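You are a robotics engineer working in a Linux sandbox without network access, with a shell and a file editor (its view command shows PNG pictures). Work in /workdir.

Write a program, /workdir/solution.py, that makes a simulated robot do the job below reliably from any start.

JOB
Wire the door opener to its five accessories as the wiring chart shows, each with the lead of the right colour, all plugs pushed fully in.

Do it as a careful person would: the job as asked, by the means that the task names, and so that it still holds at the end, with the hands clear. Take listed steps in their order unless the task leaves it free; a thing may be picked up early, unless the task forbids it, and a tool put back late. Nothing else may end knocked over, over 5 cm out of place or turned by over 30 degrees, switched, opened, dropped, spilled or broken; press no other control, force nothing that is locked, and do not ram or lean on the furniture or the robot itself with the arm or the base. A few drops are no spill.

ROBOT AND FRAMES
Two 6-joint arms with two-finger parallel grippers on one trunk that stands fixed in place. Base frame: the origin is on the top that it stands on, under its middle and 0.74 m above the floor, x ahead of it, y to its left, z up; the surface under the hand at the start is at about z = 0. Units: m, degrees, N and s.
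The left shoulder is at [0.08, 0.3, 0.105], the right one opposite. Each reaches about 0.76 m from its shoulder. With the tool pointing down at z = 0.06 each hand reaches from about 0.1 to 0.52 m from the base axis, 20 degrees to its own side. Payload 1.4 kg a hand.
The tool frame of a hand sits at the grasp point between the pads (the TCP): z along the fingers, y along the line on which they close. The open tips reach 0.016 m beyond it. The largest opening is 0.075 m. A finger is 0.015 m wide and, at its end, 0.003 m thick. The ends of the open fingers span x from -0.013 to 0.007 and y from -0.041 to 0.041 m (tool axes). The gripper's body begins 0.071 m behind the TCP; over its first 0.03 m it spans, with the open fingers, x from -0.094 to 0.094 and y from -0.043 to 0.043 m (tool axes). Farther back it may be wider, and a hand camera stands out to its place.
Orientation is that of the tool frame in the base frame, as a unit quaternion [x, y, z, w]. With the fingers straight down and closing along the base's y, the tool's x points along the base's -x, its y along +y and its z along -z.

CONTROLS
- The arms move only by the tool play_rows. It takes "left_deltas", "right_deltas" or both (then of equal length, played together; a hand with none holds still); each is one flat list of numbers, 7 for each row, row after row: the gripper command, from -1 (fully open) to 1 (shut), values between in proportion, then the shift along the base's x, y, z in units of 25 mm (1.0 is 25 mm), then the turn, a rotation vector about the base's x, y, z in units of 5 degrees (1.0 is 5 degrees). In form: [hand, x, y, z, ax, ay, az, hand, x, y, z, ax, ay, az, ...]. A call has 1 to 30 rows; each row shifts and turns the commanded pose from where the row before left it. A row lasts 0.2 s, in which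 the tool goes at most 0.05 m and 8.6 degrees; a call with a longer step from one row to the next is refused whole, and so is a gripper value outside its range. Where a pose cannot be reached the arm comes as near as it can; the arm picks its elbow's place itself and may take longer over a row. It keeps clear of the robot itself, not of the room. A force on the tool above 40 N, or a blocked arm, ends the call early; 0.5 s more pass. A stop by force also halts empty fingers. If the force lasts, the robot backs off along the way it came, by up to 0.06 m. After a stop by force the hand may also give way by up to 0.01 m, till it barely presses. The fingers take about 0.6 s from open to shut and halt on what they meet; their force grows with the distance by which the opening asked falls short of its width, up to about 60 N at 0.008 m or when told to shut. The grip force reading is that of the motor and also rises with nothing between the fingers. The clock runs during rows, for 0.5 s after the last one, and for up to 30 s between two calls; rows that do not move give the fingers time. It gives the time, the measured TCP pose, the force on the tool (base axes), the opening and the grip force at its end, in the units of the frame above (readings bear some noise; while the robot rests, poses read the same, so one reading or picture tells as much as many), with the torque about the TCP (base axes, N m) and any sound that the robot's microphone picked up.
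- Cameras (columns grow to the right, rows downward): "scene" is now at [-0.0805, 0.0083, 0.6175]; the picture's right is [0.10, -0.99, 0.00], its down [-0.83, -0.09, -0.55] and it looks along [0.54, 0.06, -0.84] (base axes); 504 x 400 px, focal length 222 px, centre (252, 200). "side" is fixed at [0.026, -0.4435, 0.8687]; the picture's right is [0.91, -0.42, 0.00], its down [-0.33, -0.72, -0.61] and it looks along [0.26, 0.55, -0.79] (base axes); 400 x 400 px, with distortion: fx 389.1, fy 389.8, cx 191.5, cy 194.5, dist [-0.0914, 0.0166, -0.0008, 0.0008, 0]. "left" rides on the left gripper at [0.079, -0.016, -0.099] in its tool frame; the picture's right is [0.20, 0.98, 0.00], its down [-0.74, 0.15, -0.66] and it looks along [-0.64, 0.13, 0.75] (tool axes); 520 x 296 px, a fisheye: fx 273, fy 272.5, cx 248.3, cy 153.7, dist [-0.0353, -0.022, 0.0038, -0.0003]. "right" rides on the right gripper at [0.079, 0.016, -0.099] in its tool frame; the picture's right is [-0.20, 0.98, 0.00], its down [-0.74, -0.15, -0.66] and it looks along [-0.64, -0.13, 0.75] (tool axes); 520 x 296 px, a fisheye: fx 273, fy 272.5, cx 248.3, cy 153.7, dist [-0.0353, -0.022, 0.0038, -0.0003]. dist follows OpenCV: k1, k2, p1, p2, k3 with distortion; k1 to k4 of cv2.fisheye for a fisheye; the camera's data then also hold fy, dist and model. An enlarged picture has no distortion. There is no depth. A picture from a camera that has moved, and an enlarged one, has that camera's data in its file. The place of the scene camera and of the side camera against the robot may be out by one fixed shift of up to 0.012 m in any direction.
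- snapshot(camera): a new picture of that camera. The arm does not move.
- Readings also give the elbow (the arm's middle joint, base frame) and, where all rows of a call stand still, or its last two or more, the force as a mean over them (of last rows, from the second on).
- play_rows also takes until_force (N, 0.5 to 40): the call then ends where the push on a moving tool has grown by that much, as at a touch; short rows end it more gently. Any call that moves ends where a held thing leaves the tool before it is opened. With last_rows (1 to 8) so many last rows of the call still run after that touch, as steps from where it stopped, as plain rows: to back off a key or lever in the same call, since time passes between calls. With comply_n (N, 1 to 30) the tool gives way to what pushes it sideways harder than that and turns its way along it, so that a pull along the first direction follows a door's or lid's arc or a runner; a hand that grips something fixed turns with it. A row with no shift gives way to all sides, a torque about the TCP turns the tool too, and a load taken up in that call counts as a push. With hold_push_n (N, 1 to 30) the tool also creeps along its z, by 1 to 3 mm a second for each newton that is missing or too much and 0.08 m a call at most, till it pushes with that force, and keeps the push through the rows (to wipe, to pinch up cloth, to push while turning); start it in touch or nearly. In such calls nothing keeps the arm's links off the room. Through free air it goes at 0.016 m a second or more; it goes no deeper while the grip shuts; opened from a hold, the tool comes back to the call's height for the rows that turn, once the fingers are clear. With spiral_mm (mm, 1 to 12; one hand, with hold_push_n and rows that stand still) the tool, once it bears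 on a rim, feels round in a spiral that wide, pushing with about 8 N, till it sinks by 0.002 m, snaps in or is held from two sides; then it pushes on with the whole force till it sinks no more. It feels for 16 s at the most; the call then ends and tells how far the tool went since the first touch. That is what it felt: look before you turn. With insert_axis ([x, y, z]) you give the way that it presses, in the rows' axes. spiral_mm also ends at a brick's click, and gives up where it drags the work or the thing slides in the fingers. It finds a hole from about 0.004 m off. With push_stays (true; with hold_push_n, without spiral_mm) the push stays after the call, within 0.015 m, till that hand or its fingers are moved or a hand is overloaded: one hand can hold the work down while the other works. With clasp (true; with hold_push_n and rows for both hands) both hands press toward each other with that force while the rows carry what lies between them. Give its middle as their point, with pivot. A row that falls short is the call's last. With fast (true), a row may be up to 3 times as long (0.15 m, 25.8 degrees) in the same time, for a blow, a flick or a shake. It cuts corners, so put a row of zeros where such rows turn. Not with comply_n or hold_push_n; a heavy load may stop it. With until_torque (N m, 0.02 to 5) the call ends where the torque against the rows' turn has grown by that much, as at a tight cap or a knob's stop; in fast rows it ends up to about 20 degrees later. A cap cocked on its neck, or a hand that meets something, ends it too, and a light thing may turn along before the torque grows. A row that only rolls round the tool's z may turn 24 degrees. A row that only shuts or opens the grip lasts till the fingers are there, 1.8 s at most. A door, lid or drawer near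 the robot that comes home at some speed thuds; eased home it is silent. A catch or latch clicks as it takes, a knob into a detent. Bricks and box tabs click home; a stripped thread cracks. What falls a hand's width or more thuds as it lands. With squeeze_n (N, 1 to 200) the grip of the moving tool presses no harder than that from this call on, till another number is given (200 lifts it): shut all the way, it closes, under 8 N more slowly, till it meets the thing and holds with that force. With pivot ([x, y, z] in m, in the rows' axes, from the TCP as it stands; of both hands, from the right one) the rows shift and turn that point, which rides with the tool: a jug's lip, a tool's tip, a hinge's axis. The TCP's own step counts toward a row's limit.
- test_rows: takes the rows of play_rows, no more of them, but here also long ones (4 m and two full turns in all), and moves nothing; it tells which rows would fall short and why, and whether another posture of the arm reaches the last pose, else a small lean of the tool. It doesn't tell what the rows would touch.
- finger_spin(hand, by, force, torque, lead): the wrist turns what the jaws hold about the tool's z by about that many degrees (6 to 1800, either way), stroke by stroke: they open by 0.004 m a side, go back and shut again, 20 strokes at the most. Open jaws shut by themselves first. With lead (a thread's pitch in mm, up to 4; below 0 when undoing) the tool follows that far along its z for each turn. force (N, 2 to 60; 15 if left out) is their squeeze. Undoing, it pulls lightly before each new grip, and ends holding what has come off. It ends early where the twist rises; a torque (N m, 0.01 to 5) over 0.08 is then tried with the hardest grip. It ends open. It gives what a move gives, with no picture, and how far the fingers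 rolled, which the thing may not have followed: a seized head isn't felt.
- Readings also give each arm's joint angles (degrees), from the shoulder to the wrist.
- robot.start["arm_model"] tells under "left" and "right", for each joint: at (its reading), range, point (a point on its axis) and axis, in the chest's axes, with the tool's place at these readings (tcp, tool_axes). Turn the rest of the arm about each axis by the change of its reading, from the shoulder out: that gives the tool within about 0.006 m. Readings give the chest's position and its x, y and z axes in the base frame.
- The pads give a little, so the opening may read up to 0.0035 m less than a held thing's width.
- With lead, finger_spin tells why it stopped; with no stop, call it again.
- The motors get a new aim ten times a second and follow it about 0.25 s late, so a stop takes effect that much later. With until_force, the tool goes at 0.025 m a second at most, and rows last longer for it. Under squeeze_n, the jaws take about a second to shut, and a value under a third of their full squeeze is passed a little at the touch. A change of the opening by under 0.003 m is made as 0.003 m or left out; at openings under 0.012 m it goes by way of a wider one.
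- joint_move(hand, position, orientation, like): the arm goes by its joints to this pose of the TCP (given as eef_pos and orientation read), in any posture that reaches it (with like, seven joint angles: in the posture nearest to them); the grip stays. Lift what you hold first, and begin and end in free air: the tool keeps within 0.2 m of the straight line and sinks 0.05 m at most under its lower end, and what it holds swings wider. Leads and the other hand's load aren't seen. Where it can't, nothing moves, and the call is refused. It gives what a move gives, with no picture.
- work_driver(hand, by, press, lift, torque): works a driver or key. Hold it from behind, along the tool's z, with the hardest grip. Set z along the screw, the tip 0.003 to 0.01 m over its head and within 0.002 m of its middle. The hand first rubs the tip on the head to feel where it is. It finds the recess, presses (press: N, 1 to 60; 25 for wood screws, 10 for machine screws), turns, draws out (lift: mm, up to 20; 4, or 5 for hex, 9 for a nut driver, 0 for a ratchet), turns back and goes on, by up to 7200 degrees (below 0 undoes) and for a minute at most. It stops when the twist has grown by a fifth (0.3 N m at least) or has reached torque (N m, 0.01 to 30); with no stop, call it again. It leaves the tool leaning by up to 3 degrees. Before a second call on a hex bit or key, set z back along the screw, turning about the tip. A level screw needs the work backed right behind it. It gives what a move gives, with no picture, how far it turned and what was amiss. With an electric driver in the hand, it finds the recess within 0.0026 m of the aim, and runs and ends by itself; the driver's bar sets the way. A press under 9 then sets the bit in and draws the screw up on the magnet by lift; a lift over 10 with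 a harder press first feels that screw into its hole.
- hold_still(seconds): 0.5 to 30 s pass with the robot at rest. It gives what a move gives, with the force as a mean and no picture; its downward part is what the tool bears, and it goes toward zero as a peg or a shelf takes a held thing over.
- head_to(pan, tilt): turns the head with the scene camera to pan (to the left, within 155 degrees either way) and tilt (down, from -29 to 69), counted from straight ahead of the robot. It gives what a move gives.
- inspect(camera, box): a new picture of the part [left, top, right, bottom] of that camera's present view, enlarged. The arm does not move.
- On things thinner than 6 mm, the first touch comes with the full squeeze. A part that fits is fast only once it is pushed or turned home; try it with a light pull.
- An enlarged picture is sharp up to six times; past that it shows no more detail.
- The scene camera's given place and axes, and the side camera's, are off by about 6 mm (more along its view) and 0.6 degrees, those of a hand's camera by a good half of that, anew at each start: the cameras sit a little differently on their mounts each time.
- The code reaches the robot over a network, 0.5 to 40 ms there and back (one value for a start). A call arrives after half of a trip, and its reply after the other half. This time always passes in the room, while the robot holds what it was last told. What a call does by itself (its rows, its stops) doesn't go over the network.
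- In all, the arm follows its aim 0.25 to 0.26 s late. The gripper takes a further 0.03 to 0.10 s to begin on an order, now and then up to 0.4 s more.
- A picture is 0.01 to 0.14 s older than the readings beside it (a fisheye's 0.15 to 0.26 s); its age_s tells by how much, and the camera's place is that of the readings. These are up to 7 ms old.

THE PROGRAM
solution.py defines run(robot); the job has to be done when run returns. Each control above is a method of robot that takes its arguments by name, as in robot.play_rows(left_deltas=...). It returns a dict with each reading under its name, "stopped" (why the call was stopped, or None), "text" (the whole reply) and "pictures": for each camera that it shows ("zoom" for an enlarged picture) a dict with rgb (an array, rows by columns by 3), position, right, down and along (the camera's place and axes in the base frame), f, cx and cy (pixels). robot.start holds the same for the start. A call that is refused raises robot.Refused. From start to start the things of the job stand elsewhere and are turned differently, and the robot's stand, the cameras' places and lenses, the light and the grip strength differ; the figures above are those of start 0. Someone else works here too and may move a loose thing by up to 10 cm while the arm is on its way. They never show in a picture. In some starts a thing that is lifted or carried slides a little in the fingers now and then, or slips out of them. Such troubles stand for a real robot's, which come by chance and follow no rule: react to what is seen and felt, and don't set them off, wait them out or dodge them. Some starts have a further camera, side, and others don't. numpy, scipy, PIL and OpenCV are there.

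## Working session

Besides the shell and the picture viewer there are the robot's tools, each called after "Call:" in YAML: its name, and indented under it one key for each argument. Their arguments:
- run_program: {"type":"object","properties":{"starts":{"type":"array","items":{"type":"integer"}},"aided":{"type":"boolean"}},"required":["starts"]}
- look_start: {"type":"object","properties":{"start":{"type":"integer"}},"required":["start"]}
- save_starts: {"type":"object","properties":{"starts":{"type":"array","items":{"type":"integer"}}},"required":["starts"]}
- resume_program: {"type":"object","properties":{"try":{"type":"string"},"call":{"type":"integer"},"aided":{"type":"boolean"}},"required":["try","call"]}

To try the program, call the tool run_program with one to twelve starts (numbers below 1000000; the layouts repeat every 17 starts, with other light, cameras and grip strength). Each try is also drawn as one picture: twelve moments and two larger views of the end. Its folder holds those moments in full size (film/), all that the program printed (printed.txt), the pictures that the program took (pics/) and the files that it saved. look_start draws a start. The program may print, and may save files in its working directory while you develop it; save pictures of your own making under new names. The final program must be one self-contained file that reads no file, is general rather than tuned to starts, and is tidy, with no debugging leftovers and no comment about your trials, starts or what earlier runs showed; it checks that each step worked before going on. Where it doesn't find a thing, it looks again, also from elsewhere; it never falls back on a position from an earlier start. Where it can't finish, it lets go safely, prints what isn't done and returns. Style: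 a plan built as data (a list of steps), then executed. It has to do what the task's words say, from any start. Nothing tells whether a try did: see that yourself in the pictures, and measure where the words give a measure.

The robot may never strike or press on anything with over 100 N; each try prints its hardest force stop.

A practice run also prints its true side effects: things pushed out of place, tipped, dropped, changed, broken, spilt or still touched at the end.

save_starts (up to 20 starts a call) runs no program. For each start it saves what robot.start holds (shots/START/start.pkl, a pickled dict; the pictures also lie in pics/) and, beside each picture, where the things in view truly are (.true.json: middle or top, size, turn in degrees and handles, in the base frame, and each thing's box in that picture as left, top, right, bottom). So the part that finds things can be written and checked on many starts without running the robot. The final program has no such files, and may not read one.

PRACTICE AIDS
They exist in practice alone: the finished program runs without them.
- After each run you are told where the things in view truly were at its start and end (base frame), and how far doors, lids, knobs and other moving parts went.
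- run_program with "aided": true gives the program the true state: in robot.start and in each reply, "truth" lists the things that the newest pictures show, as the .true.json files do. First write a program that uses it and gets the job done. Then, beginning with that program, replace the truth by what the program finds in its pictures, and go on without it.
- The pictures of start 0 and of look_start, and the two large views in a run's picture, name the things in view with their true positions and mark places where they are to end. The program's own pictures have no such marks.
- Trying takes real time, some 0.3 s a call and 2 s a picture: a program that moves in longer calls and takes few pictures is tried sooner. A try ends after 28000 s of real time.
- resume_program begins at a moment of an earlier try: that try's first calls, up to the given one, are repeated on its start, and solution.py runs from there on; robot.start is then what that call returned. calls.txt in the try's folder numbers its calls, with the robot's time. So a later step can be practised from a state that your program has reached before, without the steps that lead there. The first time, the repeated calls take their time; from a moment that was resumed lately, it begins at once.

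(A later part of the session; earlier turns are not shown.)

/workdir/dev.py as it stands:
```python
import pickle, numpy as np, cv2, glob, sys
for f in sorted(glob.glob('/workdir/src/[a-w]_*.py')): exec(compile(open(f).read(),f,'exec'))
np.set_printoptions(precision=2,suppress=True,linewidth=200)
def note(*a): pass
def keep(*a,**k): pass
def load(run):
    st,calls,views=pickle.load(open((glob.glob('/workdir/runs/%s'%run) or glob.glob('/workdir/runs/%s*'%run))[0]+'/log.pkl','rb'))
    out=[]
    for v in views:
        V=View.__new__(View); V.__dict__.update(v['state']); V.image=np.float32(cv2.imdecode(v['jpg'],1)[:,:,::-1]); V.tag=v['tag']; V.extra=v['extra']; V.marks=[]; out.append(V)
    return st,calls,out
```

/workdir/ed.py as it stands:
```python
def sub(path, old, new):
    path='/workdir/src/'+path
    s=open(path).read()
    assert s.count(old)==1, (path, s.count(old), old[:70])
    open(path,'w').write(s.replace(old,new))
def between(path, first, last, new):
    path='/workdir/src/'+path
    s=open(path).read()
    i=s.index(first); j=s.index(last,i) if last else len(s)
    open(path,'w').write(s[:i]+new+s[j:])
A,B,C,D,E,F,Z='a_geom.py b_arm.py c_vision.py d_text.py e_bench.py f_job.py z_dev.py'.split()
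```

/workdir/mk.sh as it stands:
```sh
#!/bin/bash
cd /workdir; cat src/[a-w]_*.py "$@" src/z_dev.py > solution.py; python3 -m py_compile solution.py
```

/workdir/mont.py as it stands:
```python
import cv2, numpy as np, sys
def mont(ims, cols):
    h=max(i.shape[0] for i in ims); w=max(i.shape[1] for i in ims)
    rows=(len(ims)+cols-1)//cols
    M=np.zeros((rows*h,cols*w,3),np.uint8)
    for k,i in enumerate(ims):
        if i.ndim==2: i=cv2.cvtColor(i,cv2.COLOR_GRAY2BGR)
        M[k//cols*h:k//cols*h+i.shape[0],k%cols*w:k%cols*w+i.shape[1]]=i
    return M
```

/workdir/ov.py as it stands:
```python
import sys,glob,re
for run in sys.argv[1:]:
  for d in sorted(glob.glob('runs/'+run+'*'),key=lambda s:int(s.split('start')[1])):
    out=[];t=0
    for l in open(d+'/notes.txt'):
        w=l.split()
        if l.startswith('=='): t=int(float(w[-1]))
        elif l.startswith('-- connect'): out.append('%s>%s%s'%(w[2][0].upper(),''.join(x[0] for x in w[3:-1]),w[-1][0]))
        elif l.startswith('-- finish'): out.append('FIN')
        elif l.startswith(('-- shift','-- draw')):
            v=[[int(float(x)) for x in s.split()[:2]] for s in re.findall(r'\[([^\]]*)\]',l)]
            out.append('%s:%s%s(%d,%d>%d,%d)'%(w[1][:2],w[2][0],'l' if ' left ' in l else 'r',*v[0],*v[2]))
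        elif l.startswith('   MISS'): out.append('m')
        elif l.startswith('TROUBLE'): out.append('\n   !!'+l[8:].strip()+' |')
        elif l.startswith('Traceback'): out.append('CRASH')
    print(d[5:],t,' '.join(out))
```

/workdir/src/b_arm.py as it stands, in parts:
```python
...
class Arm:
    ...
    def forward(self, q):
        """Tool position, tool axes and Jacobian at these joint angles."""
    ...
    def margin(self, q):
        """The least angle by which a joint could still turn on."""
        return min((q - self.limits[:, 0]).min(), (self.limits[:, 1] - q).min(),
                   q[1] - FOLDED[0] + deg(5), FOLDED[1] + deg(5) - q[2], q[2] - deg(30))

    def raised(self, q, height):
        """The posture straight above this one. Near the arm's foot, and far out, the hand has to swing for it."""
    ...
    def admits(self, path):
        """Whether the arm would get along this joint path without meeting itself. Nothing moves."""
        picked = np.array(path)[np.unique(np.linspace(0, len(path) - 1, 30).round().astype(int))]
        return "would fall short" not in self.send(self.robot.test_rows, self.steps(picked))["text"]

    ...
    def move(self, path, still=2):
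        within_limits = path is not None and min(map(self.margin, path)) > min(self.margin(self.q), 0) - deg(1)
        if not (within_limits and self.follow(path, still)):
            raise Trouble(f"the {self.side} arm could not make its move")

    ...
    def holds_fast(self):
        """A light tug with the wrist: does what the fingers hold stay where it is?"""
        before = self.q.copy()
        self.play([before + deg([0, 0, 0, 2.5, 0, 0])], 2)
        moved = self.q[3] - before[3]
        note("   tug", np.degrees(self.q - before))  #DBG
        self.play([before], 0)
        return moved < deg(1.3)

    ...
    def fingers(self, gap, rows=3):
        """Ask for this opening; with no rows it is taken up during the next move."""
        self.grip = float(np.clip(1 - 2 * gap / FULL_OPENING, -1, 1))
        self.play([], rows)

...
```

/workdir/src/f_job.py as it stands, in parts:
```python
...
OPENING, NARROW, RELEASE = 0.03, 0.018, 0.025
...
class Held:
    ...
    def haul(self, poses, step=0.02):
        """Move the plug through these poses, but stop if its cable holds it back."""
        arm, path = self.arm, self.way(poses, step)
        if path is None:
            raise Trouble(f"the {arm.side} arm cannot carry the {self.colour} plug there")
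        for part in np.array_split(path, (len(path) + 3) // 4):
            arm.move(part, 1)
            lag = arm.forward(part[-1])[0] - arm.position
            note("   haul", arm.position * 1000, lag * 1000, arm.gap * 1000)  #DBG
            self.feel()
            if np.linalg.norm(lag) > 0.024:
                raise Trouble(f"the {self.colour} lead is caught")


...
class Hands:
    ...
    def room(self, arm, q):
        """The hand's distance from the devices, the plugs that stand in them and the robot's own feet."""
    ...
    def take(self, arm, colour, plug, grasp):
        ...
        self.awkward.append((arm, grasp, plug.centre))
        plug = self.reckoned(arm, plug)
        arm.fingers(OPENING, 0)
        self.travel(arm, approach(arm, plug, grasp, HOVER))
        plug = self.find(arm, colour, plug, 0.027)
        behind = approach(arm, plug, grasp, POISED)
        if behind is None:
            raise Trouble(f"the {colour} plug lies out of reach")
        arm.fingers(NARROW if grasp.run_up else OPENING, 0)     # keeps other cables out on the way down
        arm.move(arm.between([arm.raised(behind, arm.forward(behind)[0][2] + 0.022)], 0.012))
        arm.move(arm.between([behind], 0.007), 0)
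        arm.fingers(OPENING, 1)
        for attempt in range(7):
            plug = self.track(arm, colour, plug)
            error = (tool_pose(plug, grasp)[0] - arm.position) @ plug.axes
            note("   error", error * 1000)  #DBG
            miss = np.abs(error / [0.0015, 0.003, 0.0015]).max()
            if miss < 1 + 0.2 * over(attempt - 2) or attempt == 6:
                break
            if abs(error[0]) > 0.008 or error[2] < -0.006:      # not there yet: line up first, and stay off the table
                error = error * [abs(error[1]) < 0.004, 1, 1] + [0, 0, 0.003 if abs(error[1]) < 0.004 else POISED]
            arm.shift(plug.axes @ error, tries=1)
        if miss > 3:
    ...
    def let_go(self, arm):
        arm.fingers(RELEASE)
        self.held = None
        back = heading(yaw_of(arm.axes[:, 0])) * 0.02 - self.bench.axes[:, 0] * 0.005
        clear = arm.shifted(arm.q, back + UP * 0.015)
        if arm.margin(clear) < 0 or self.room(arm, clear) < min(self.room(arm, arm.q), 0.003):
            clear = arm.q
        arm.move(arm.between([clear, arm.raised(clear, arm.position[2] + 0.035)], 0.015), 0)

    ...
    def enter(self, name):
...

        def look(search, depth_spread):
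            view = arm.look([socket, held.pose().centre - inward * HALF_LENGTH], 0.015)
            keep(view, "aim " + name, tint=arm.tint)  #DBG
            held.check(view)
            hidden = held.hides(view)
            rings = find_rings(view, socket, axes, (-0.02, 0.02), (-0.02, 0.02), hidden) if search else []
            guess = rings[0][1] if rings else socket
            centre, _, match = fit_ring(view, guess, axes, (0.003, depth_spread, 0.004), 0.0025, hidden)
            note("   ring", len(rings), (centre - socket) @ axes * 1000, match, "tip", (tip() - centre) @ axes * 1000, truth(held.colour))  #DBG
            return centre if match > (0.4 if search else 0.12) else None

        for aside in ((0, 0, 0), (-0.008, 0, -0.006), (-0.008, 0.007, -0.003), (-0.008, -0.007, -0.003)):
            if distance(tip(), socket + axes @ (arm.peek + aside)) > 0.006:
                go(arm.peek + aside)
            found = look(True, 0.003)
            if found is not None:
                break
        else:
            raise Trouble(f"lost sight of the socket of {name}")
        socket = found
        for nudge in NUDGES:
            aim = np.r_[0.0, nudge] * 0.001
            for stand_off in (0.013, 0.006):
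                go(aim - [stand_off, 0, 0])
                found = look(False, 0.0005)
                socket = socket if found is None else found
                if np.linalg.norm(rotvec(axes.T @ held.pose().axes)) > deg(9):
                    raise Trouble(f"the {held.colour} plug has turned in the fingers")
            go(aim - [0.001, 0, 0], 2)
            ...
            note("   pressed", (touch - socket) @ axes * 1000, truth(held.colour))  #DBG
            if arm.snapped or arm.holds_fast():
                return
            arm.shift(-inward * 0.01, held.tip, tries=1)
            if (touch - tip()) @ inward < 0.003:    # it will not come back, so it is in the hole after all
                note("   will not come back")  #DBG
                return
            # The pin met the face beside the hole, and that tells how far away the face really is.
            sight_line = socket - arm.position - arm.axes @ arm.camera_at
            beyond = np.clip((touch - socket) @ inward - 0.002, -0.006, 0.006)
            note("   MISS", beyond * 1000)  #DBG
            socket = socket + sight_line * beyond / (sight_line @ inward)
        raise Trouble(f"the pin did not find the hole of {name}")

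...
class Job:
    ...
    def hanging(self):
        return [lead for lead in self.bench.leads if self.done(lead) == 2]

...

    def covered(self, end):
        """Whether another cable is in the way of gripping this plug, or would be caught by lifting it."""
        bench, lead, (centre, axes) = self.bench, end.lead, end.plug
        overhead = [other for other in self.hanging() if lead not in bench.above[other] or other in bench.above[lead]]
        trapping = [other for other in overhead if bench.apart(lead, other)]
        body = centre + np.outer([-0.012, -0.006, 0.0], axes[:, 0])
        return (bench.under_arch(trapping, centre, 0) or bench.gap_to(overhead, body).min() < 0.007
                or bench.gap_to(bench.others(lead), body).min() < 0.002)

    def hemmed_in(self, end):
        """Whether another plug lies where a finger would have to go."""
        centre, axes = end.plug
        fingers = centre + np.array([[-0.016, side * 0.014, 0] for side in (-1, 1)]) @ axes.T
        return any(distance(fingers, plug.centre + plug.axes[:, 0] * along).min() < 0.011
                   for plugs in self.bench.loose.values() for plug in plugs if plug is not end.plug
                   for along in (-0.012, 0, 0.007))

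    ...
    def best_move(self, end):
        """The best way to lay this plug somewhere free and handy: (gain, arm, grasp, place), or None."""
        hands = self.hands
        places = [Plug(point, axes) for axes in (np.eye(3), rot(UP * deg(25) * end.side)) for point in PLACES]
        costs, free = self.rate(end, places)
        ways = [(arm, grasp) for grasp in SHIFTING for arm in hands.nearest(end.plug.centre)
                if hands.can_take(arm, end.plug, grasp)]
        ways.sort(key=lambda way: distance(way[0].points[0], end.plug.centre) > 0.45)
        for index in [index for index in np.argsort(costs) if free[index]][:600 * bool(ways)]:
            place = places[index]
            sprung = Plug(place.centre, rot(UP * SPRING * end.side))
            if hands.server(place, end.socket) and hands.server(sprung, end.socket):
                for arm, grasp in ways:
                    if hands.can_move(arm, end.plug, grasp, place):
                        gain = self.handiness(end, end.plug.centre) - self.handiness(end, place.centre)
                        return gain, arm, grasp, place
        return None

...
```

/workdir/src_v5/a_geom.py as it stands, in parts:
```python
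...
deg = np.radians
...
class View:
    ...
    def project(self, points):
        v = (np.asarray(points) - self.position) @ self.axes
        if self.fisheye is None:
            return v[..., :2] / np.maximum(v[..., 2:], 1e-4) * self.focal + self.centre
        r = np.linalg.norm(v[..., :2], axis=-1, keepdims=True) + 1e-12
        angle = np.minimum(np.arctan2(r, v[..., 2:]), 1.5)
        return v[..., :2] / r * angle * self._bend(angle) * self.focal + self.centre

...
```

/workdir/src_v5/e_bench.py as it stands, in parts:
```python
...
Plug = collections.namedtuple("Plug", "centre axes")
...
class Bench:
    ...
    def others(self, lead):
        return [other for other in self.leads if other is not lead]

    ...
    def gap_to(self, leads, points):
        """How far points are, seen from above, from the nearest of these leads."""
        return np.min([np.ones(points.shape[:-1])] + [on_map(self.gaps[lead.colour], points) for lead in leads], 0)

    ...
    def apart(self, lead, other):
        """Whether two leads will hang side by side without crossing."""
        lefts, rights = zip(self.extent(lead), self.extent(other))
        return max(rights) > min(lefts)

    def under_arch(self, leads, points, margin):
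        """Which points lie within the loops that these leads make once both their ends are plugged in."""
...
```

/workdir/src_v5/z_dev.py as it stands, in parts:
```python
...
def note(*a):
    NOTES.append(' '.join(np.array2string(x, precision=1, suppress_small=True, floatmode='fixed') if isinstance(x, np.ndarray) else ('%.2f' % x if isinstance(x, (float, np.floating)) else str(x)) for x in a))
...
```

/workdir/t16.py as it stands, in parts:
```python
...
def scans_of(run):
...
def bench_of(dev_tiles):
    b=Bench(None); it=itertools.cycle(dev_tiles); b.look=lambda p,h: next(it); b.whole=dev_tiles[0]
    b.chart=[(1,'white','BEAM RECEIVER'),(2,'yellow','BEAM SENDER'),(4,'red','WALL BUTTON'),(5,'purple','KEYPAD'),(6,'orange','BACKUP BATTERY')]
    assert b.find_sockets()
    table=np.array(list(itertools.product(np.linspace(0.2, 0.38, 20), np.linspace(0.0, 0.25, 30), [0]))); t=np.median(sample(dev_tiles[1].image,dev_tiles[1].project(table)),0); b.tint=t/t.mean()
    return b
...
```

View /workdir/v/a.png

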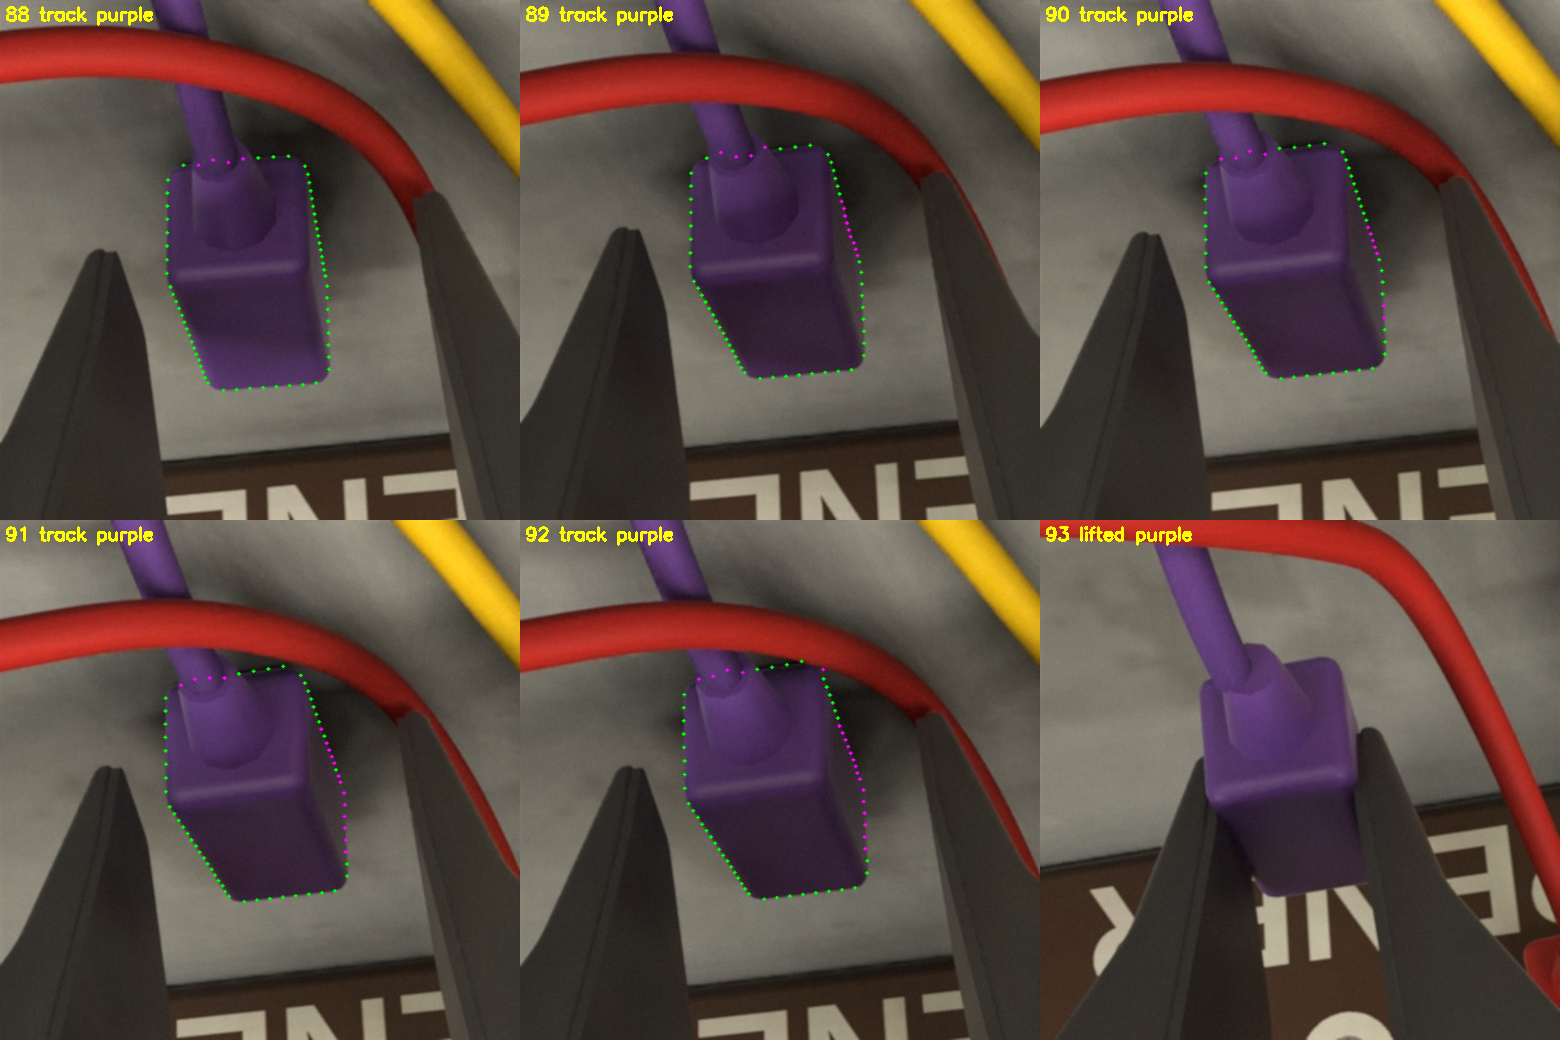

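```bash
cd /workdir && cat > p5.py <<'EOF'
from ed import *
sub(B,'return moved < deg(1.3)','return moved < deg(0.55)')
sub(F,'''        def look(search, depth_spread):
''','''        def deeper(point, depth):
            sight_line = point - arm.position - arm.axes @ arm.camera_at
            return point + sight_line * depth / (sight_line @ inward)

        def look(search, depth_spread):
''')
sub(F,'''        socket = found
        for nudge''','''        socket = deeper(found, 0.7 * (socket - found) @ inward)     # a half hidden ring tells its distance badly
        for nudge''')
sub(F,'''            sight_line = socket - arm.position - arm.axes @ arm.camera_at
            beyond = np.clip((touch - socket) @ inward - 0.002, -0.006, 0.006)
            note("   MISS", beyond * 1000)  #DBG
            socket = socket + sight_line * beyond / (sight_line @ inward)
''','''            note("   MISS", ((touch - socket) @ inward - 0.002) * 1000)  #DBG
            socket = deeper(socket, np.clip((touch - socket) @ inward - 0.002, -0.006, 0.006))
''')
sub(F,'''        arm.fingers(NARROW if grasp.run_up else OPENING, 0)     # keeps other cables out on the way down
        arm.move(arm.between([arm.raised(behind, arm.forward(behind)[0][2] + 0.022)], 0.012))
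        arm.move(arm.between([behind], 0.007), 0)
        arm.fingers(OPENING, 1)
''','''        arm.fingers(NARROW if grasp.run_up else OPENING, 0)     # keeps other cables out on the way down
        level = arm.forward(behind)[0][2]
        arm.move(arm.between([arm.raised(behind, level + 0.024)], 0.012))
        arm.move(arm.between([arm.raised(behind, level + 0.008)], 0.007), 0)
        arm.fingers(OPENING, 1)
        arm.move(arm.between([behind], 0.007), 1)
''')
sub(F,'(len(path) + 3) // 4):','(len(path) + 1) // 2):')
sub(F,'np.linalg.norm(lag) > 0.024','np.linalg.norm(lag) > 0.017')
sub(F,'''        if arm.margin(clear) < 0 or self.room(arm, clear) < min(self.room(arm, arm.q), 0.003):
''','''        if arm.margin(clear) < 0 or self.room(arm, clear) < min(self.room(arm, arm.q), 0.003) or not arm.admits([clear]):
''')
between(F,'    def covered(self, end):','    def hemmed_in(','''    def overhead(self, lead):
        """The hanging leads, other than those that this one is seen to lie on."""
        above = self.bench.above
        return [other for other in self.hanging() if lead not in above[other] or other in above[lead]]

    def covered(self, end):
        """Whether another cable is in the way of gripping this plug, or of bringing it to its socket."""
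        bench, lead, (centre, axes) = self.bench, end.lead, end.plug
        trapping = [other for other in self.overhead(lead) if bench.apart(lead, other)]
        body = centre + np.outer([-0.012, -0.006, 0.0], axes[:, 0])
        return (bench.under_arch(trapping, centre, 0) or bench.gap_to(self.overhead(lead), body).min() < 0.007
                or bench.gap_to(bench.others(lead), body).min() < 0.002)

''')
sub(F,'''        hands = self.hands
        places = [Plug(point, axes)''','''        hands = self.hands
        if self.bench.under_arch(self.overhead(end.lead), end.plug.centre, 0):
            return None     # lifted out of a loop, it would wind its cable round it
        places = [Plug(point, axes)''')
EOF
python3 p5.py && ./mk.sh && timeout 550 python3 t12.py 3 4 6 2>&1 | tail
```

```text
3 y/p | (w l 29) Wl Wr Yr Yl (p r 29) Rr Rl Or Ol [draw p 140] Pl Pr [] 2s
4 y/p | (w l 29) Yr Yl Rr Rl (o r 3) Or Ol [draw p 140] (p l 29) Pl Pr DRAG274 (w l 29) Wl Wr [] 7s
6 p/y | Rl Rr (p l 29) (p l 29) (p r 29) Pl Pr Yr Yl (w l 14) Wl Wr Or (o r 14) Ol [] 11s
```

Call:
run_program:
  starts: [26,27,29,31,32,33]
  aided: false

```text
start 26: the program ran to its end; ended at 849 s after 956 calls; force stops 0; side effects: none; picture: runs/027_start26/film.png
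truly, at the start (base frame, m): yellow lead middle [0.194, 0.162, 0.003]; yellow plug middle [0.292, 0.117, 0.008], turned -87.0 degrees; yellow plug middle [0.286, 0.217, 0.008], turned -87.0 degrees; white lead middle [0.295, 0.399, 0.003]; white plug middle [0.371, 0.322, 0.008], turned -108.0 degrees; white plug middle [0.401, 0.417, 0.008], turned -108.0 degrees; red lead middle [0.237, -0.047, 0.004]; red plug middle [0.333, 0.001, 0.008], turned -91.0 degrees; red plug middle [0.331, -0.099, 0.008], turned -92.0 degrees; purple lead middle [0.256, 0.002, 0.003]; purple plug middle [0.35, 0.054, 0.008], turned -89.0 degrees; purple plug middle [0.352, -0.046, 0.008], turned -89.0 degrees; orange lead middle [0.259, -0.358, 0.003]; orange plug middle [0.36, -0.322, 0.008], turned -98.0 degrees; orange plug middle [0.347, -0.421, 0.008], turned -98.0 degrees; wiring chart middle [0.674, 0.033, 0.168], turned -91.0 degrees
truly, at the end (base frame, m): yellow lead middle [0.325, 0.175, 0.03]; yellow plug middle [0.401, 0.061, 0.045], turned -92.0 degrees; yellow plug middle [0.401, 0.29, 0.045], turned -89.0 degrees; white lead middle [0.307, 0.148, 0.028]; white plug middle [0.4, 0.1, 0.045], turned -91.0 degrees; white plug middle [0.401, 0.195, 0.045], turned -90.0 degrees; red lead middle [0.321, -0.119, 0.021]; red plug middle [0.401, -0.02, 0.045], turned -90.0 degrees; red plug middle [0.401, -0.18, 0.045], turned -90.0 degrees; purple lead middle [0.328, -0.149, 0.024]; purple plug middle [0.4, -0.061, 0.045], turned -88.0 degrees; purple plug middle [0.401, -0.265, 0.044], turned -90.0 degrees; orange lead middle [0.335, -0.227, 0.033]; orange plug middle [0.401, -0.1, 0.045], turned -90.0 degrees; orange plug middle [0.401, -0.355, 0.045], turned -91.0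 degrees

start 27: the program ran to its end; ended at 883 s after 1343 calls; force stops 0; side effects: none; picture: runs/027_start27/film.png
truly, at the start (base frame, m): yellow lead middle [0.162, 0.013, 0.003]; yellow plug middle [0.27, 0.009, 0.008], turned -65.0 degrees; yellow plug middle [0.227, 0.099, 0.008], turned -65.0 degrees; white lead middle [0.31, 0.431, 0.003]; white plug middle [0.36, 0.336, 0.008], turned -125.0 degrees; white plug middle [0.417, 0.418, 0.008], turned -125.0 degrees; red lead middle [0.223, -0.199, 0.003]; red plug middle [0.284, -0.11, 0.008], turned -62.0 degrees; red plug middle [0.331, -0.199, 0.008], turned -62.0 degrees; purple lead middle [0.271, 0.126, 0.006]; purple plug middle [0.362, 0.158, 0.008], turned -100.0 degrees; purple plug middle [0.345, 0.059, 0.008], turned -100.0 degrees; orange lead middle [0.176, -0.359, 0.003]; orange plug middle [0.245, -0.277, 0.008], turned -68.0 degrees; orange plug middle [0.283, -0.369, 0.008], turned -68.0 degrees; wiring chart middle [0.654, 0.09, 0.168], turned -92.0 degrees
truly, at the end (base frame, m): yellow lead middle [0.324, 0.174, 0.032]; yellow plug middle [0.4, 0.06, 0.045], turned -91.0 degrees; yellow plug middle [0.4, 0.29, 0.045], turned -89.0 degrees; white lead middle [0.309, 0.148, 0.022]; white plug middle [0.401, 0.1, 0.045], turned -90.0 degrees; white plug middle [0.4, 0.195, 0.044], turned -90.0 degrees; red lead middle [0.312, -0.101, 0.028]; red plug middle [0.401, -0.02, 0.045], turned -89.0 degrees; red plug middle [0.401, -0.18, 0.045], turned -90.0 degrees; purple lead middle [0.355, -0.182, 0.042]; purple plug middle [0.401, -0.06, 0.045], turned -89.0 degrees; purple plug middle [0.401, -0.265, 0.045], turned 90.0 degrees; orange lead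 middle [0.333, -0.227, 0.037]; orange plug middle [0.4, -0.101, 0.045], turned -88.0 degrees; orange plug middle [0.401, -0.355, 0.045], turned -91.0 degrees

start 29: the program ran to its end; ended at 942 s after 1441 calls; force stops 0; side effects: none; picture: runs/027_start29/film.png
truly, at the start (base frame, m): yellow lead middle [0.267, 0.207, 0.003]; yellow plug middle [0.341, 0.132, 0.008], turned -110.0 degrees; yellow plug middle [0.375, 0.227, 0.008], turned -110.0 degrees; white lead middle [0.184, 0.362, 0.003]; white plug middle [0.229, 0.264, 0.008], turned -128.0 degrees; white plug middle [0.29, 0.343, 0.008], turned -128.0 degrees; red lead middle [0.254, -0.158, 0.003]; red plug middle [0.346, -0.102, 0.008], turned -87.0 degrees; red plug middle [0.352, -0.202, 0.008], turned -86.0 degrees; purple lead middle [0.244, -0.019, 0.003]; purple plug middle [0.326, 0.05, 0.008], turned -78.0 degrees; purple plug middle [0.347, -0.048, 0.008], turned -78.0 degrees; orange lead middle [0.197, -0.257, 0.003]; orange plug middle [0.293, -0.286, 0.008], turned -134.0 degrees; orange plug middle [0.257, -0.335, 0.008], turned -117.0 degrees; wiring chart middle [0.672, -0.056, 0.168], turned -89.0 degrees
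truly, at the end (base frame, m): yellow lead middle [0.326, 0.174, 0.028]; yellow plug middle [0.4, 0.06, 0.044], turned -91.0 degrees; yellow plug middle [0.401, 0.29, 0.044], turned -90.0 degrees; white lead middle [0.308, 0.148, 0.025]; white plug middle [0.401, 0.1, 0.045], turned -90.0 degrees; white plug middle [0.401, 0.195, 0.044], turned -90.0 degrees; red lead middle [0.313, -0.1, 0.025]; red plug middle [0.401, -0.02, 0.045], turned -90.0 degrees; red plug middle [0.401, -0.18, 0.045], turned -90.0 degrees; purple lead middle [0.319, -0.162, 0.029]; purple plug middle [0.401, -0.06, 0.045], turned -90.0 degrees; purple plug middle [0.401, -0.265, 0.045], turned -91.0 degrees; orange lead middle [0.334, -0.227, 0.036]; orange plug middle [0.401, -0.1, 0.045], turned -90.0 degrees; orange plug middle [0.401, -0.355, 0.045], turned -91.0 degrees

start 31: the program ran to its end; ended at 1278 s after 1513 calls; force stops 0; side effects: none; picture: runs/027_start31/film.png
truly, at the start (base frame, m): yellow lead middle [0.254, 0.028, 0.004]; yellow plug middle [0.355, -0.004, 0.008], turned -78.0 degrees; yellow plug middle [0.339, 0.096, 0.008], turned -79.0 degrees; white lead middle [0.214, 0.284, 0.003]; white plug middle [0.322, 0.277, 0.008], turned -66.0 degrees; white plug middle [0.281, 0.368, 0.008], turned -66.0 degrees; red lead middle [0.185, -0.184, 0.003]; red plug middle [0.236, -0.089, 0.008], turned -56.0 degrees; red plug middle [0.292, -0.172, 0.008], turned -56.0 degrees; purple lead middle [0.216, 0.018, 0.003]; purple plug middle [0.316, 0.053, 0.008], turned -99.0 degrees; purple plug middle [0.305, -0.046, 0.008], turned -97.0 degrees; orange lead middle [0.26, -0.242, 0.003]; orange plug middle [0.356, -0.176, 0.008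], turned -95.0 degrees; orange plug middle [0.348, -0.276, 0.008], turned -95.0 degrees; wiring chart middle [0.649, 0.028, 0.168], turned -87.0 degrees
truly, at the end (base frame, m): yellow lead middle [0.325, 0.175, 0.03]; yellow plug middle [0.4, 0.06, 0.045], turned -91.0 degrees; yellow plug middle [0.401, 0.29, 0.044], turned -90.0 degrees; white lead middle [0.353, 0.203, 0.039]; white plug middle [0.4, 0.101, 0.045], turned -92.0 degrees; white plug middle [0.4, 0.195, 0.044], turned -90.0 degrees; red lead middle [0.313, -0.101, 0.025]; red plug middle [0.4, -0.02, 0.045], turned -89.0 degrees; red plug middle [0.401, -0.18, 0.045], turned -90.0 degrees; purple lead middle [0.319, -0.161, 0.032]; purple plug middle [0.401, -0.06, 0.045], turned -90.0 degrees; purple plug middle [0.4, -0.265, 0.046], turned -90.0 degrees; orange lead middle [0.334, -0.232, 0.035]; orange plug middle [0.4, -0.101, 0.045], turned -88.0 degrees; orange plug middle [0.401, -0.355, 0.045], turned -91.0 degrees

start 32: the program ran to its end; ended at 1260 s after 1352 calls; force stops 5, the hardest at 52 N; side effects: none; picture: runs/027_start32/film.png
truly, at the start (base frame, m): yellow lead middle [0.23, 0.301, 0.003]; yellow plug middle [0.293, 0.214, 0.008], turned -117.0 degrees; yellow plug middle [0.338, 0.303, 0.008], turned -116.0 degrees; white lead middle [0.181, 0.378, 0.004]; white plug middle [0.288, 0.361, 0.008], turned -72.0 degrees; white plug middle [0.255, 0.456, 0.008], turned -71.0 degrees; red lead middle [0.231, 0.062, 0.004]; red plug middle [0.333, 0.099, 0.008], turned -97.0 degrees; red plug middle [0.319, 0.0, 0.008], turned -98.0 degrees; purple lead middle [0.271, 0.097, 0.003]; purple plug middle [0.36, 0.158, 0.008], turned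 -83.0 degrees; purple plug middle [0.371, 0.058, 0.008], turned -83.0 degrees; orange lead middle [0.23, -0.209, 0.003]; orange plug middle [0.315, -0.144, 0.008], turned -80.0 degrees; orange plug middle [0.332, -0.242, 0.008], turned -80.0 degrees; wiring chart middle [0.659, 0.158, 0.168], turned -89.0 degrees
truly, at the end (base frame, m): yellow lead middle [0.326, 0.276, 0.03]; yellow plug middle [0.401, 0.16, 0.045], turned -90.0 degrees; yellow plug middle [0.401, 0.39, 0.045], turned -90.0 degrees; white lead middle [0.314, 0.26, 0.024]; white plug middle [0.4, 0.2, 0.044], turned -91.0 degrees; white plug middle [0.399, 0.294, 0.045], turned -87.0 degrees; red lead middle [0.316, -0.015, 0.023]; red plug middle [0.4, 0.079, 0.045], turned -87.0 degrees; red plug middle [0.4, -0.08, 0.046], turned -91.0 degrees; purple lead middle [0.333, -0.064, 0.034]; purple plug middle [0.396, 0.041, 0.044], turned -91.0 degrees; purple plug middle [0.4, -0.165, 0.046], turned -90.0 degrees; orange lead middle [0.336, -0.129, 0.031]; orange plug middle [0.398, -0.001, 0.045], turned -88.0 degrees; orange plug middle [0.4, -0.254, 0.045], turned -92.0 degrees

start 33: the program ran to its end; ended at 806 s after 921 calls; force stops 0; side effects: none; picture: runs/027_start33/film.png
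truly, at the start (base frame, m): yellow lead middle [0.145, 0.061, 0.004]; yellow plug middle [0.246, 0.023, 0.008], turned -83.0 degrees; yellow plug middle [0.234, 0.123, 0.008], turned -83.0 degrees; white lead middle [0.251, 0.267, 0.003]; white plug middle [0.318, 0.183, 0.008], turned -113.0 degrees; white plug middle [0.358, 0.275, 0.008], turned -113.0 degrees; red lead middle [0.208, -0.119, 0.003]; red plug middle [0.316, -0.121, 0.008], turned -119.0 degrees; red plug middle [0.267, -0.209, 0.008], turned -119.0 degrees; purple lead middle [0.221, 0.05, 0.003]; purple plug middle [0.325, 0.077, 0.008], turned -103.0 degrees; purple plug middle [0.302, -0.02, 0.008], turned -103.0 degrees; orange lead middle [0.261, -0.41, 0.003]; orange plug middle [0.325, -0.324, 0.008], turned -64.0 degrees; orange plug middle [0.368, -0.415, 0.008], turned -64.0 degrees; wiring chart middle [0.66, 0.11, 0.168], turned -92.0 degrees
truly, at the end (base frame, m): yellow lead middle [0.325, 0.174, 0.033]; yellow plug middle [0.401, 0.06, 0.045], turned -90.0 degrees; yellow plug middle [0.401, 0.29, 0.045], turned -90.0 degrees; white lead middle [0.308, 0.148, 0.023]; white plug middle [0.401, 0.1, 0.045], turned -90.0 degrees; white plug middle [0.401, 0.195, 0.044], turned -90.0 degrees; red lead middle [0.313, -0.1, 0.026]; red plug middle [0.401, -0.02, 0.045], turned -90.0 degrees; red plug middle [0.401, -0.18, 0.045], turned -90.0 degrees; purple lead middle [0.319, -0.162, 0.029]; purple plug middle [0.401, -0.06, 0.045], turned -90.0 degrees; purple plug middle [0.4, -0.265, 0.044], turned -90.0 degrees; orange lead middle [0.334, -0.228, 0.035]; orange plug middle [0.401, -0.1, 0.045], turned -90.0 degrees; orange plug middle [0.401, -0.355, 0.045], turned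 -91.0 degrees
```

```bash
cd /workdir; python3 ov.py 027; tail -n 8 runs/027_start*/printed.txt
```

```text
027_start26 787 R>p4r R>WBr sh:pl(351,54>350,25) P>p5r P>Kr 
   !!265 something keeps the hand from the purple plug | dr:pr(387,-77>343,-84) P>Kr Y>p2l m Y>BSl sh:wl(401,419>362,387) sh:wl(368,323>237,137) sh:wl(277,306>237,237) W>p1l m W>BRl O>BBr O>p6r
027_start27 812 R>WBr R>p4r sh:pl(363,170>350,137) P>p5l P>Kr sh:wl(364,354>350,212) sh:wl(395,403>350,275) W>p1l W>BRl Y>p2l dr:yr(239,174>220,134) 
   !!644 the fingers missed the cable | sh:yl(225,170>325,262) Y>BSl O>BBr O>p6r
027_start29 878 sh:yl(339,152>250,87) sh:yl(327,218>350,262) sh:wl(226,287>275,175) sh:wl(290,364>337,312) W>BRl W>p1l R>WBr sh:pr(346,-30>250,12) sh:pr(265,-1>187,-162) R>p4r P>p5r sh:pr(197,-169>300,-200) P>Kr Y>p2l Y>BSl sh:or(254,-320>350,-337) O>BBr O>p6r
027_start31 1181 sh:yl(337,105>337,250) sh:wl(318,289>337,162) W>BRl W>p1l Y>p2l sh:pl(313,59>312,25) 
   !!287 the purple plug is not where it was seen | sh:pr(313,59>275,25) 
   !!321 another cable lies across the purple plug | Y>BSl m m 
   !!408 the yellow plug has turned in the fingers | Y>BSl 
   !!455 the yellow lead is caught | Y>BSl m m 
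   !!567 the plug does not hold in BEAM SENDER | Y>BSl 
   !!611 the grip on the yellow plug is not clean | R>p4r sh:or(354,-173>300,-212) R>WBr O>BBr O>p6r dr:pr(303,-40>250,-33) P>p5r sh:pr(217,-152>250,-187) P>Kr dr:yl(382,254>302,204) Y>BSl 
   !!1162 the yellow lead is caught | dr:yl(345,231>300,200) Y>BSl m
027_start32 1099 sh:wl(286,357>337,250) W>BRl W>p1l R>p4l R>WBr O>BBr O>p6r sh:pl(355,152>337,125) P>p5l dr:pl(366,45>327,36) 
   !!518 the fingers missed the cable | dr:pr(366,45>321,35) 
   !!544 the right arm could not make its move | dr:pr(381,23>337,14) 
   !!581 neither hand gets to the purple plug or its cable | 
   !!581 neither hand gets to the purple plug or its cable | Y>p2l m 
   !!628 the yellow plug has turned in the fingers | Y>p2l dr:yl(343,289>302,272) 
   !!721 the left arm could not make its move | dr:yl(391,339>300,289) Y>BSl 
   !!773 something keeps the hand from the yellow plug | sh:yl(372,321>337,362) 
   !!798 something keeps the hand from the yellow plug | dr:yl(372,317>322,294) dr:yl(329,313>282,285) Y>BSl dr:pl(382,24>340,11) P>Kr 
   !!971 the purple lead is caught | dr:pr(382,-1>338,-4) 
   !!1007 the fingers missed the cable | dr:pl(381,-11>327,-8) P>Kr 
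   !!1078 the purple lead is caught | dr:pr(359,-118>322,-92) dr:pr(311,-110>285,-74) sh:pr(282,-114>225,-100) P>Kr
027_start33 745 sh:yl(238,132>200,150) W>p1l W>BRl Y>p2l m sh:yl(217,173>325,250) Y>BSl sh:pr(308,-10>250,0) R>WBr R>p4r dr:pl(330,88>240,114) sh:pr(256,-17>287,-200) P>p5r P>Kr O>BBr O>p6r
==> runs/027_start26/printed.txt <==

==> runs/027_start27/printed.txt <==

==> runs/027_start29/printed.txt <==

==> runs/027_start31/printed.txt <==

==> runs/027_start32/printed.txt <==

==> runs/027_start33/printed.txt <==
```

```bash
cd /workdir && grep "^-- connect\|^-- finish\|push\|SOUND\|tug\|pressed\|^STOP\|TROUBLE" runs/027_start32/notes.txt | sed 's/stopped in row/row/; s/(.* hand): the force on the tool passed its limit//; s/(the readings.*measured one//; s/(.* hand): the arm was blocked.*one/blocked/; s/   push/p/' | cut -c1-80 | paste -sd' ' | sed 's/-- /\n/g' | cut -c1-1500
```

```text
connect white BEAM RECEIVER left    pressed [ 3.6 -0.7 -0.1]     tug [ 0.0 -0.0 -0.0  0.1  0.0 -0.0] STOP left row 8 blocked [382.5 295.5  56.1] [ 0.6  0.1 -3.1] False p 21 [-19.1   0.2   1.9] 0 0     SOUND ['heard: snap'] p 25 [-22.2  -0.1  11.1] 0 0  p 26 [-22.9   0.1  12.3] 0 0  
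connect white port 1 left    pressed [ 4.2 -0.8 -0.5]     tug [ 0.1 -0.0 -0.0  0.1  0.0 -0.0] p 21 [-24.2   1.0  -2.4] 0 0     SOUND ['heard: snap'] p 25 [-27.2   1.0   5.7] 0 0  p 26 [-27.5   1.0   8.8] 0 0  
connect red port 4 left    pressed [ 4.1 -0.2 -0.4]     tug [ 0.1 -0.0 -0.0  0.1 -0.0 -0.1] p 21 [-24.3   3.4  -2.4] 0 0  p 25 [-28.1   4.0   0.2] 0 0     SOUND ['heard: snap'] p 25 [-32.9   5.3   0.8] 3.50 0  STOP left row 5 blocked [389.7  83.8  59.5] [ 0.2  0.3 -2.0] False p 26 [-16.1  -5.8   9.0] 0 0  
connect red WALL BUTTON right    pressed [5.7 0.7 0.0]     tug [-0.0 -0.0  0.0  0.0 -0.1 -0.0] p 21 [-25.6  -7.5  -3.6] 0 0     SOUND ['heard: snap'] p 25 [-27.1  -6.0  -3.3] 0 0  p 26 [-27.2  -4.7  -0.3] 0 0  
connect orange BACKUP BATTERY right STOP right row 5 blocked [ 383.4 -254.1   63.8] [ 0.8  0.7 -1.3] False    pressed [ 5.8  0.2 -0.3]     tug [ 0.0 -0.0  0.0  0.1 -0.0  0.1]    SOUND ['heard: snap'] STOP right row 8 blocked [ 388.6 -255.0   63.4] [ 0.4  1.4 -1.4] False p 21 [-22.7   0.1   0.5] 0 0  p 26 [-26.9  -0.8  10.3] 0 0  
connect orange port 6 right    pressed [ 6.3 -0.3 -1.2]     tug [ 0.1 -0.0 -0.0  0.1 -0.1 -0.0]    SOUND ['heard: snap'] STOP right row 8 blocked [385.0   8.9  63.1] [ 0.0  0.5 -1.2] False p 21 [-18.4   0.5  -0.8] 0 0  STOP right row 8 blocked [385.4   8.5  63.3] [-0.2  1.9 -0.5] False p 26 [-25.7  -1.2  -1.8] 0 0  
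connect purple port 5 left    pressed [5.4 0.2 0.5]     tug [-0.1 -0.0  0.0  0.0 -0.1 -0.0]    SOUND ['heard: snap'] p 21 [-22.1   2.7  -3.1] 0 0  p 26 [-28.6   4.7  -3.4] 0 0  TROUBLE 518 the fingers missed the cable STOP right row 16  at 40 N  [328.1  64.8  53.0] [ 1.8 -6.6 -5.5] False TROUBLE 544 the right arm could not make its move STOP right row 11  at 48 N  [350.1  45.6  78.1] [-1.3  3.9 -6.5] False STOP right row 10  at 51 N  [356.2  40.3  82.1] [-2.2  2.3 -6.7] False STOP right row 9 blocked [356.6  38.4  81.7] [-1.4  2.2 -6.1] False STOP right row 10  at 52 N  [359.2  33.2  82.6] [-8.4 -0.3 -6.8] False TROUBLE 581 neither hand gets to the purple plug or its cable TROUBLE 581 neither hand gets to the purple plug or its cable 
connect yellow port 2 left    pressed [ 4.8 -0.4  0.0]     tug [-0.0  0.0 -0.0  1.7  0.0  0.0] TROUBLE 628 the yellow plug has turned in the fingers 
connect yellow port 2 left    pressed [ 5.5 -0.4 -1.7]     tug [-0.0  0.0 -0.0  0.1  0.0  0.0] STOP left row 8 blocked [382.5 162.8  56.7] [ 0.4 -0.4 -2.2] False p 21 [-15.4  -0.9   0.5] 0 0     SOUND ['heard: snap'] STOP left row 8 blocked [386.7 162.9  55.8] [-0.3 -1.1 -2.0] False p 25 [-18.9  -1.2   6.7] 0 0  p 26 [-21.1  -0.2   8.7] 0 0  STOP left None [262.5 322.2  45.2] [10.7 -0.9  0.7] True TROUBLE 721 the left arm could not make its move STOP left row 9  at 52 N  [289.0 355.1 106.6] [5.1 2.8 2.1] False 
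connect yellow BEAM SENDER left TROUBLE 773 something keeps the hand from the yellow plug TROUBLE 798 something keeps the hand from the yellow plug 
connect yellow BEAM SENDER left    pressed [ 3.3 -1.6 -0.4]     tug [ 0.1  0.0 -0.0  0.1  0.1  0.1] p 21 [-23.3  -1.3  -0.8] 0 0     SOUND ['heard: snap'] p 25 [-26.1  -0.9   9.6] 0 0  p 26 [-24.2  -0.1  11.8] 0 0  
connect purple KEYPAD right TROUBLE 971 the purple lead is caught TROUBLE 1007 the fingers missed the cable 
connect purple KEYPAD right TROUBLE 1078 the purple lead is caught    SOUND ['heard: thud'] 
connect purple KEYPAD right STOP right row 5 blocked [ 381.6 -160.3   66.4] [ 0.1  0.0 -0.6] False    pressed [ 5.2 -0.4 -0.7]     tug [-0.0 -0.0 -0.0  0.1 -0.1 -0.0] STOP right row 8 blocked [ 385.6 -161.2   66.8] [ 1.1  1.4 -2.0] False p 21 [-16.3   1.3  -0.5] 0 0  p 25 [-22.1  -0.2   5.7] 0 0     SOUND ['heard: snap'] p 25 [-32.9  -3.4   4.3] 3.50 0  STOP right row 5 blocked [ 390.3 -161.0   65.8] [ 1.1  1.2 -1.0] False p 26 [-16.4   3.6  11.1] 0 0 
```

```bash
cd /workdir && python3 sc.py 027_start32 0 26
```

```text
31
```

View /workdir/v/a.png

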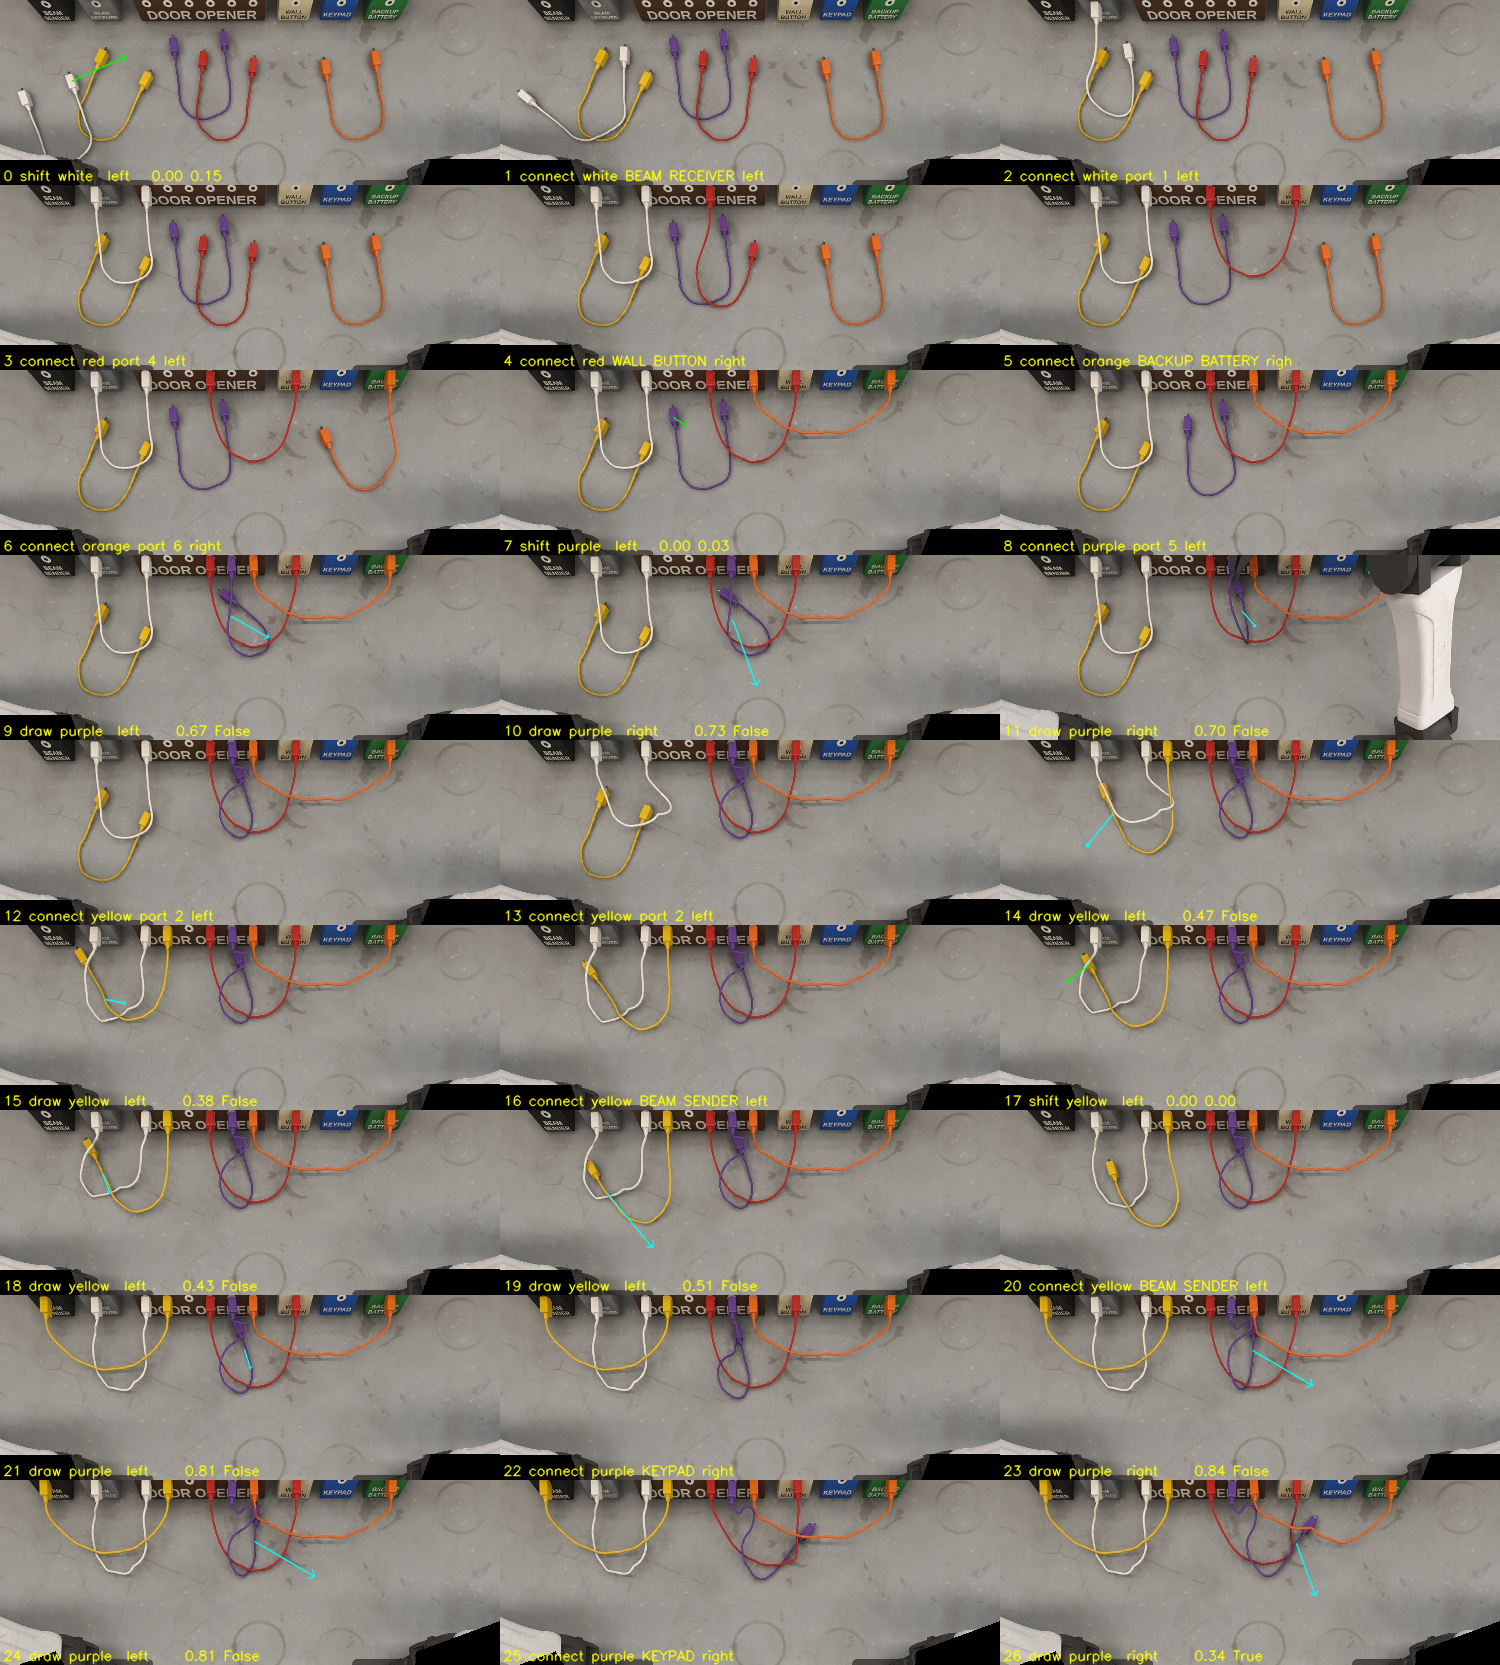

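```bash
cd /workdir && cat > e17.py <<'EOF'
from t16 import *
ims=[]
for run in sys.argv[1:]:
    st,calls,V=load(run); d,scans=scans_of(run); b=bench_of(d); tiles=[v for v in V if v.tag=='scene'][-6:]
    for name in sorted(b.sockets,key=lambda n:-b.sockets[n][1]):
        if name=='port 3': continue
        p=b.sockets[name]; v=min(tiles,key=lambda v:np.abs(v.project(p)/v.size-0.5).max()); u=v.project(p)
        c=cv2.getRectSubPix(np.uint8(v.image[:,:,::-1]),(40,56),(float(u[0]),float(u[1])+10))
        ims.append(cv2.resize(c,None,fx=4,fy=4,interpolation=cv2.INTER_CUBIC))
cv2.imwrite('v/a.png',mont(ims,10))
EOF
python3 e17.py 027_start32 027_start31 027_start27 027_start33
```

```text
(no output)
```

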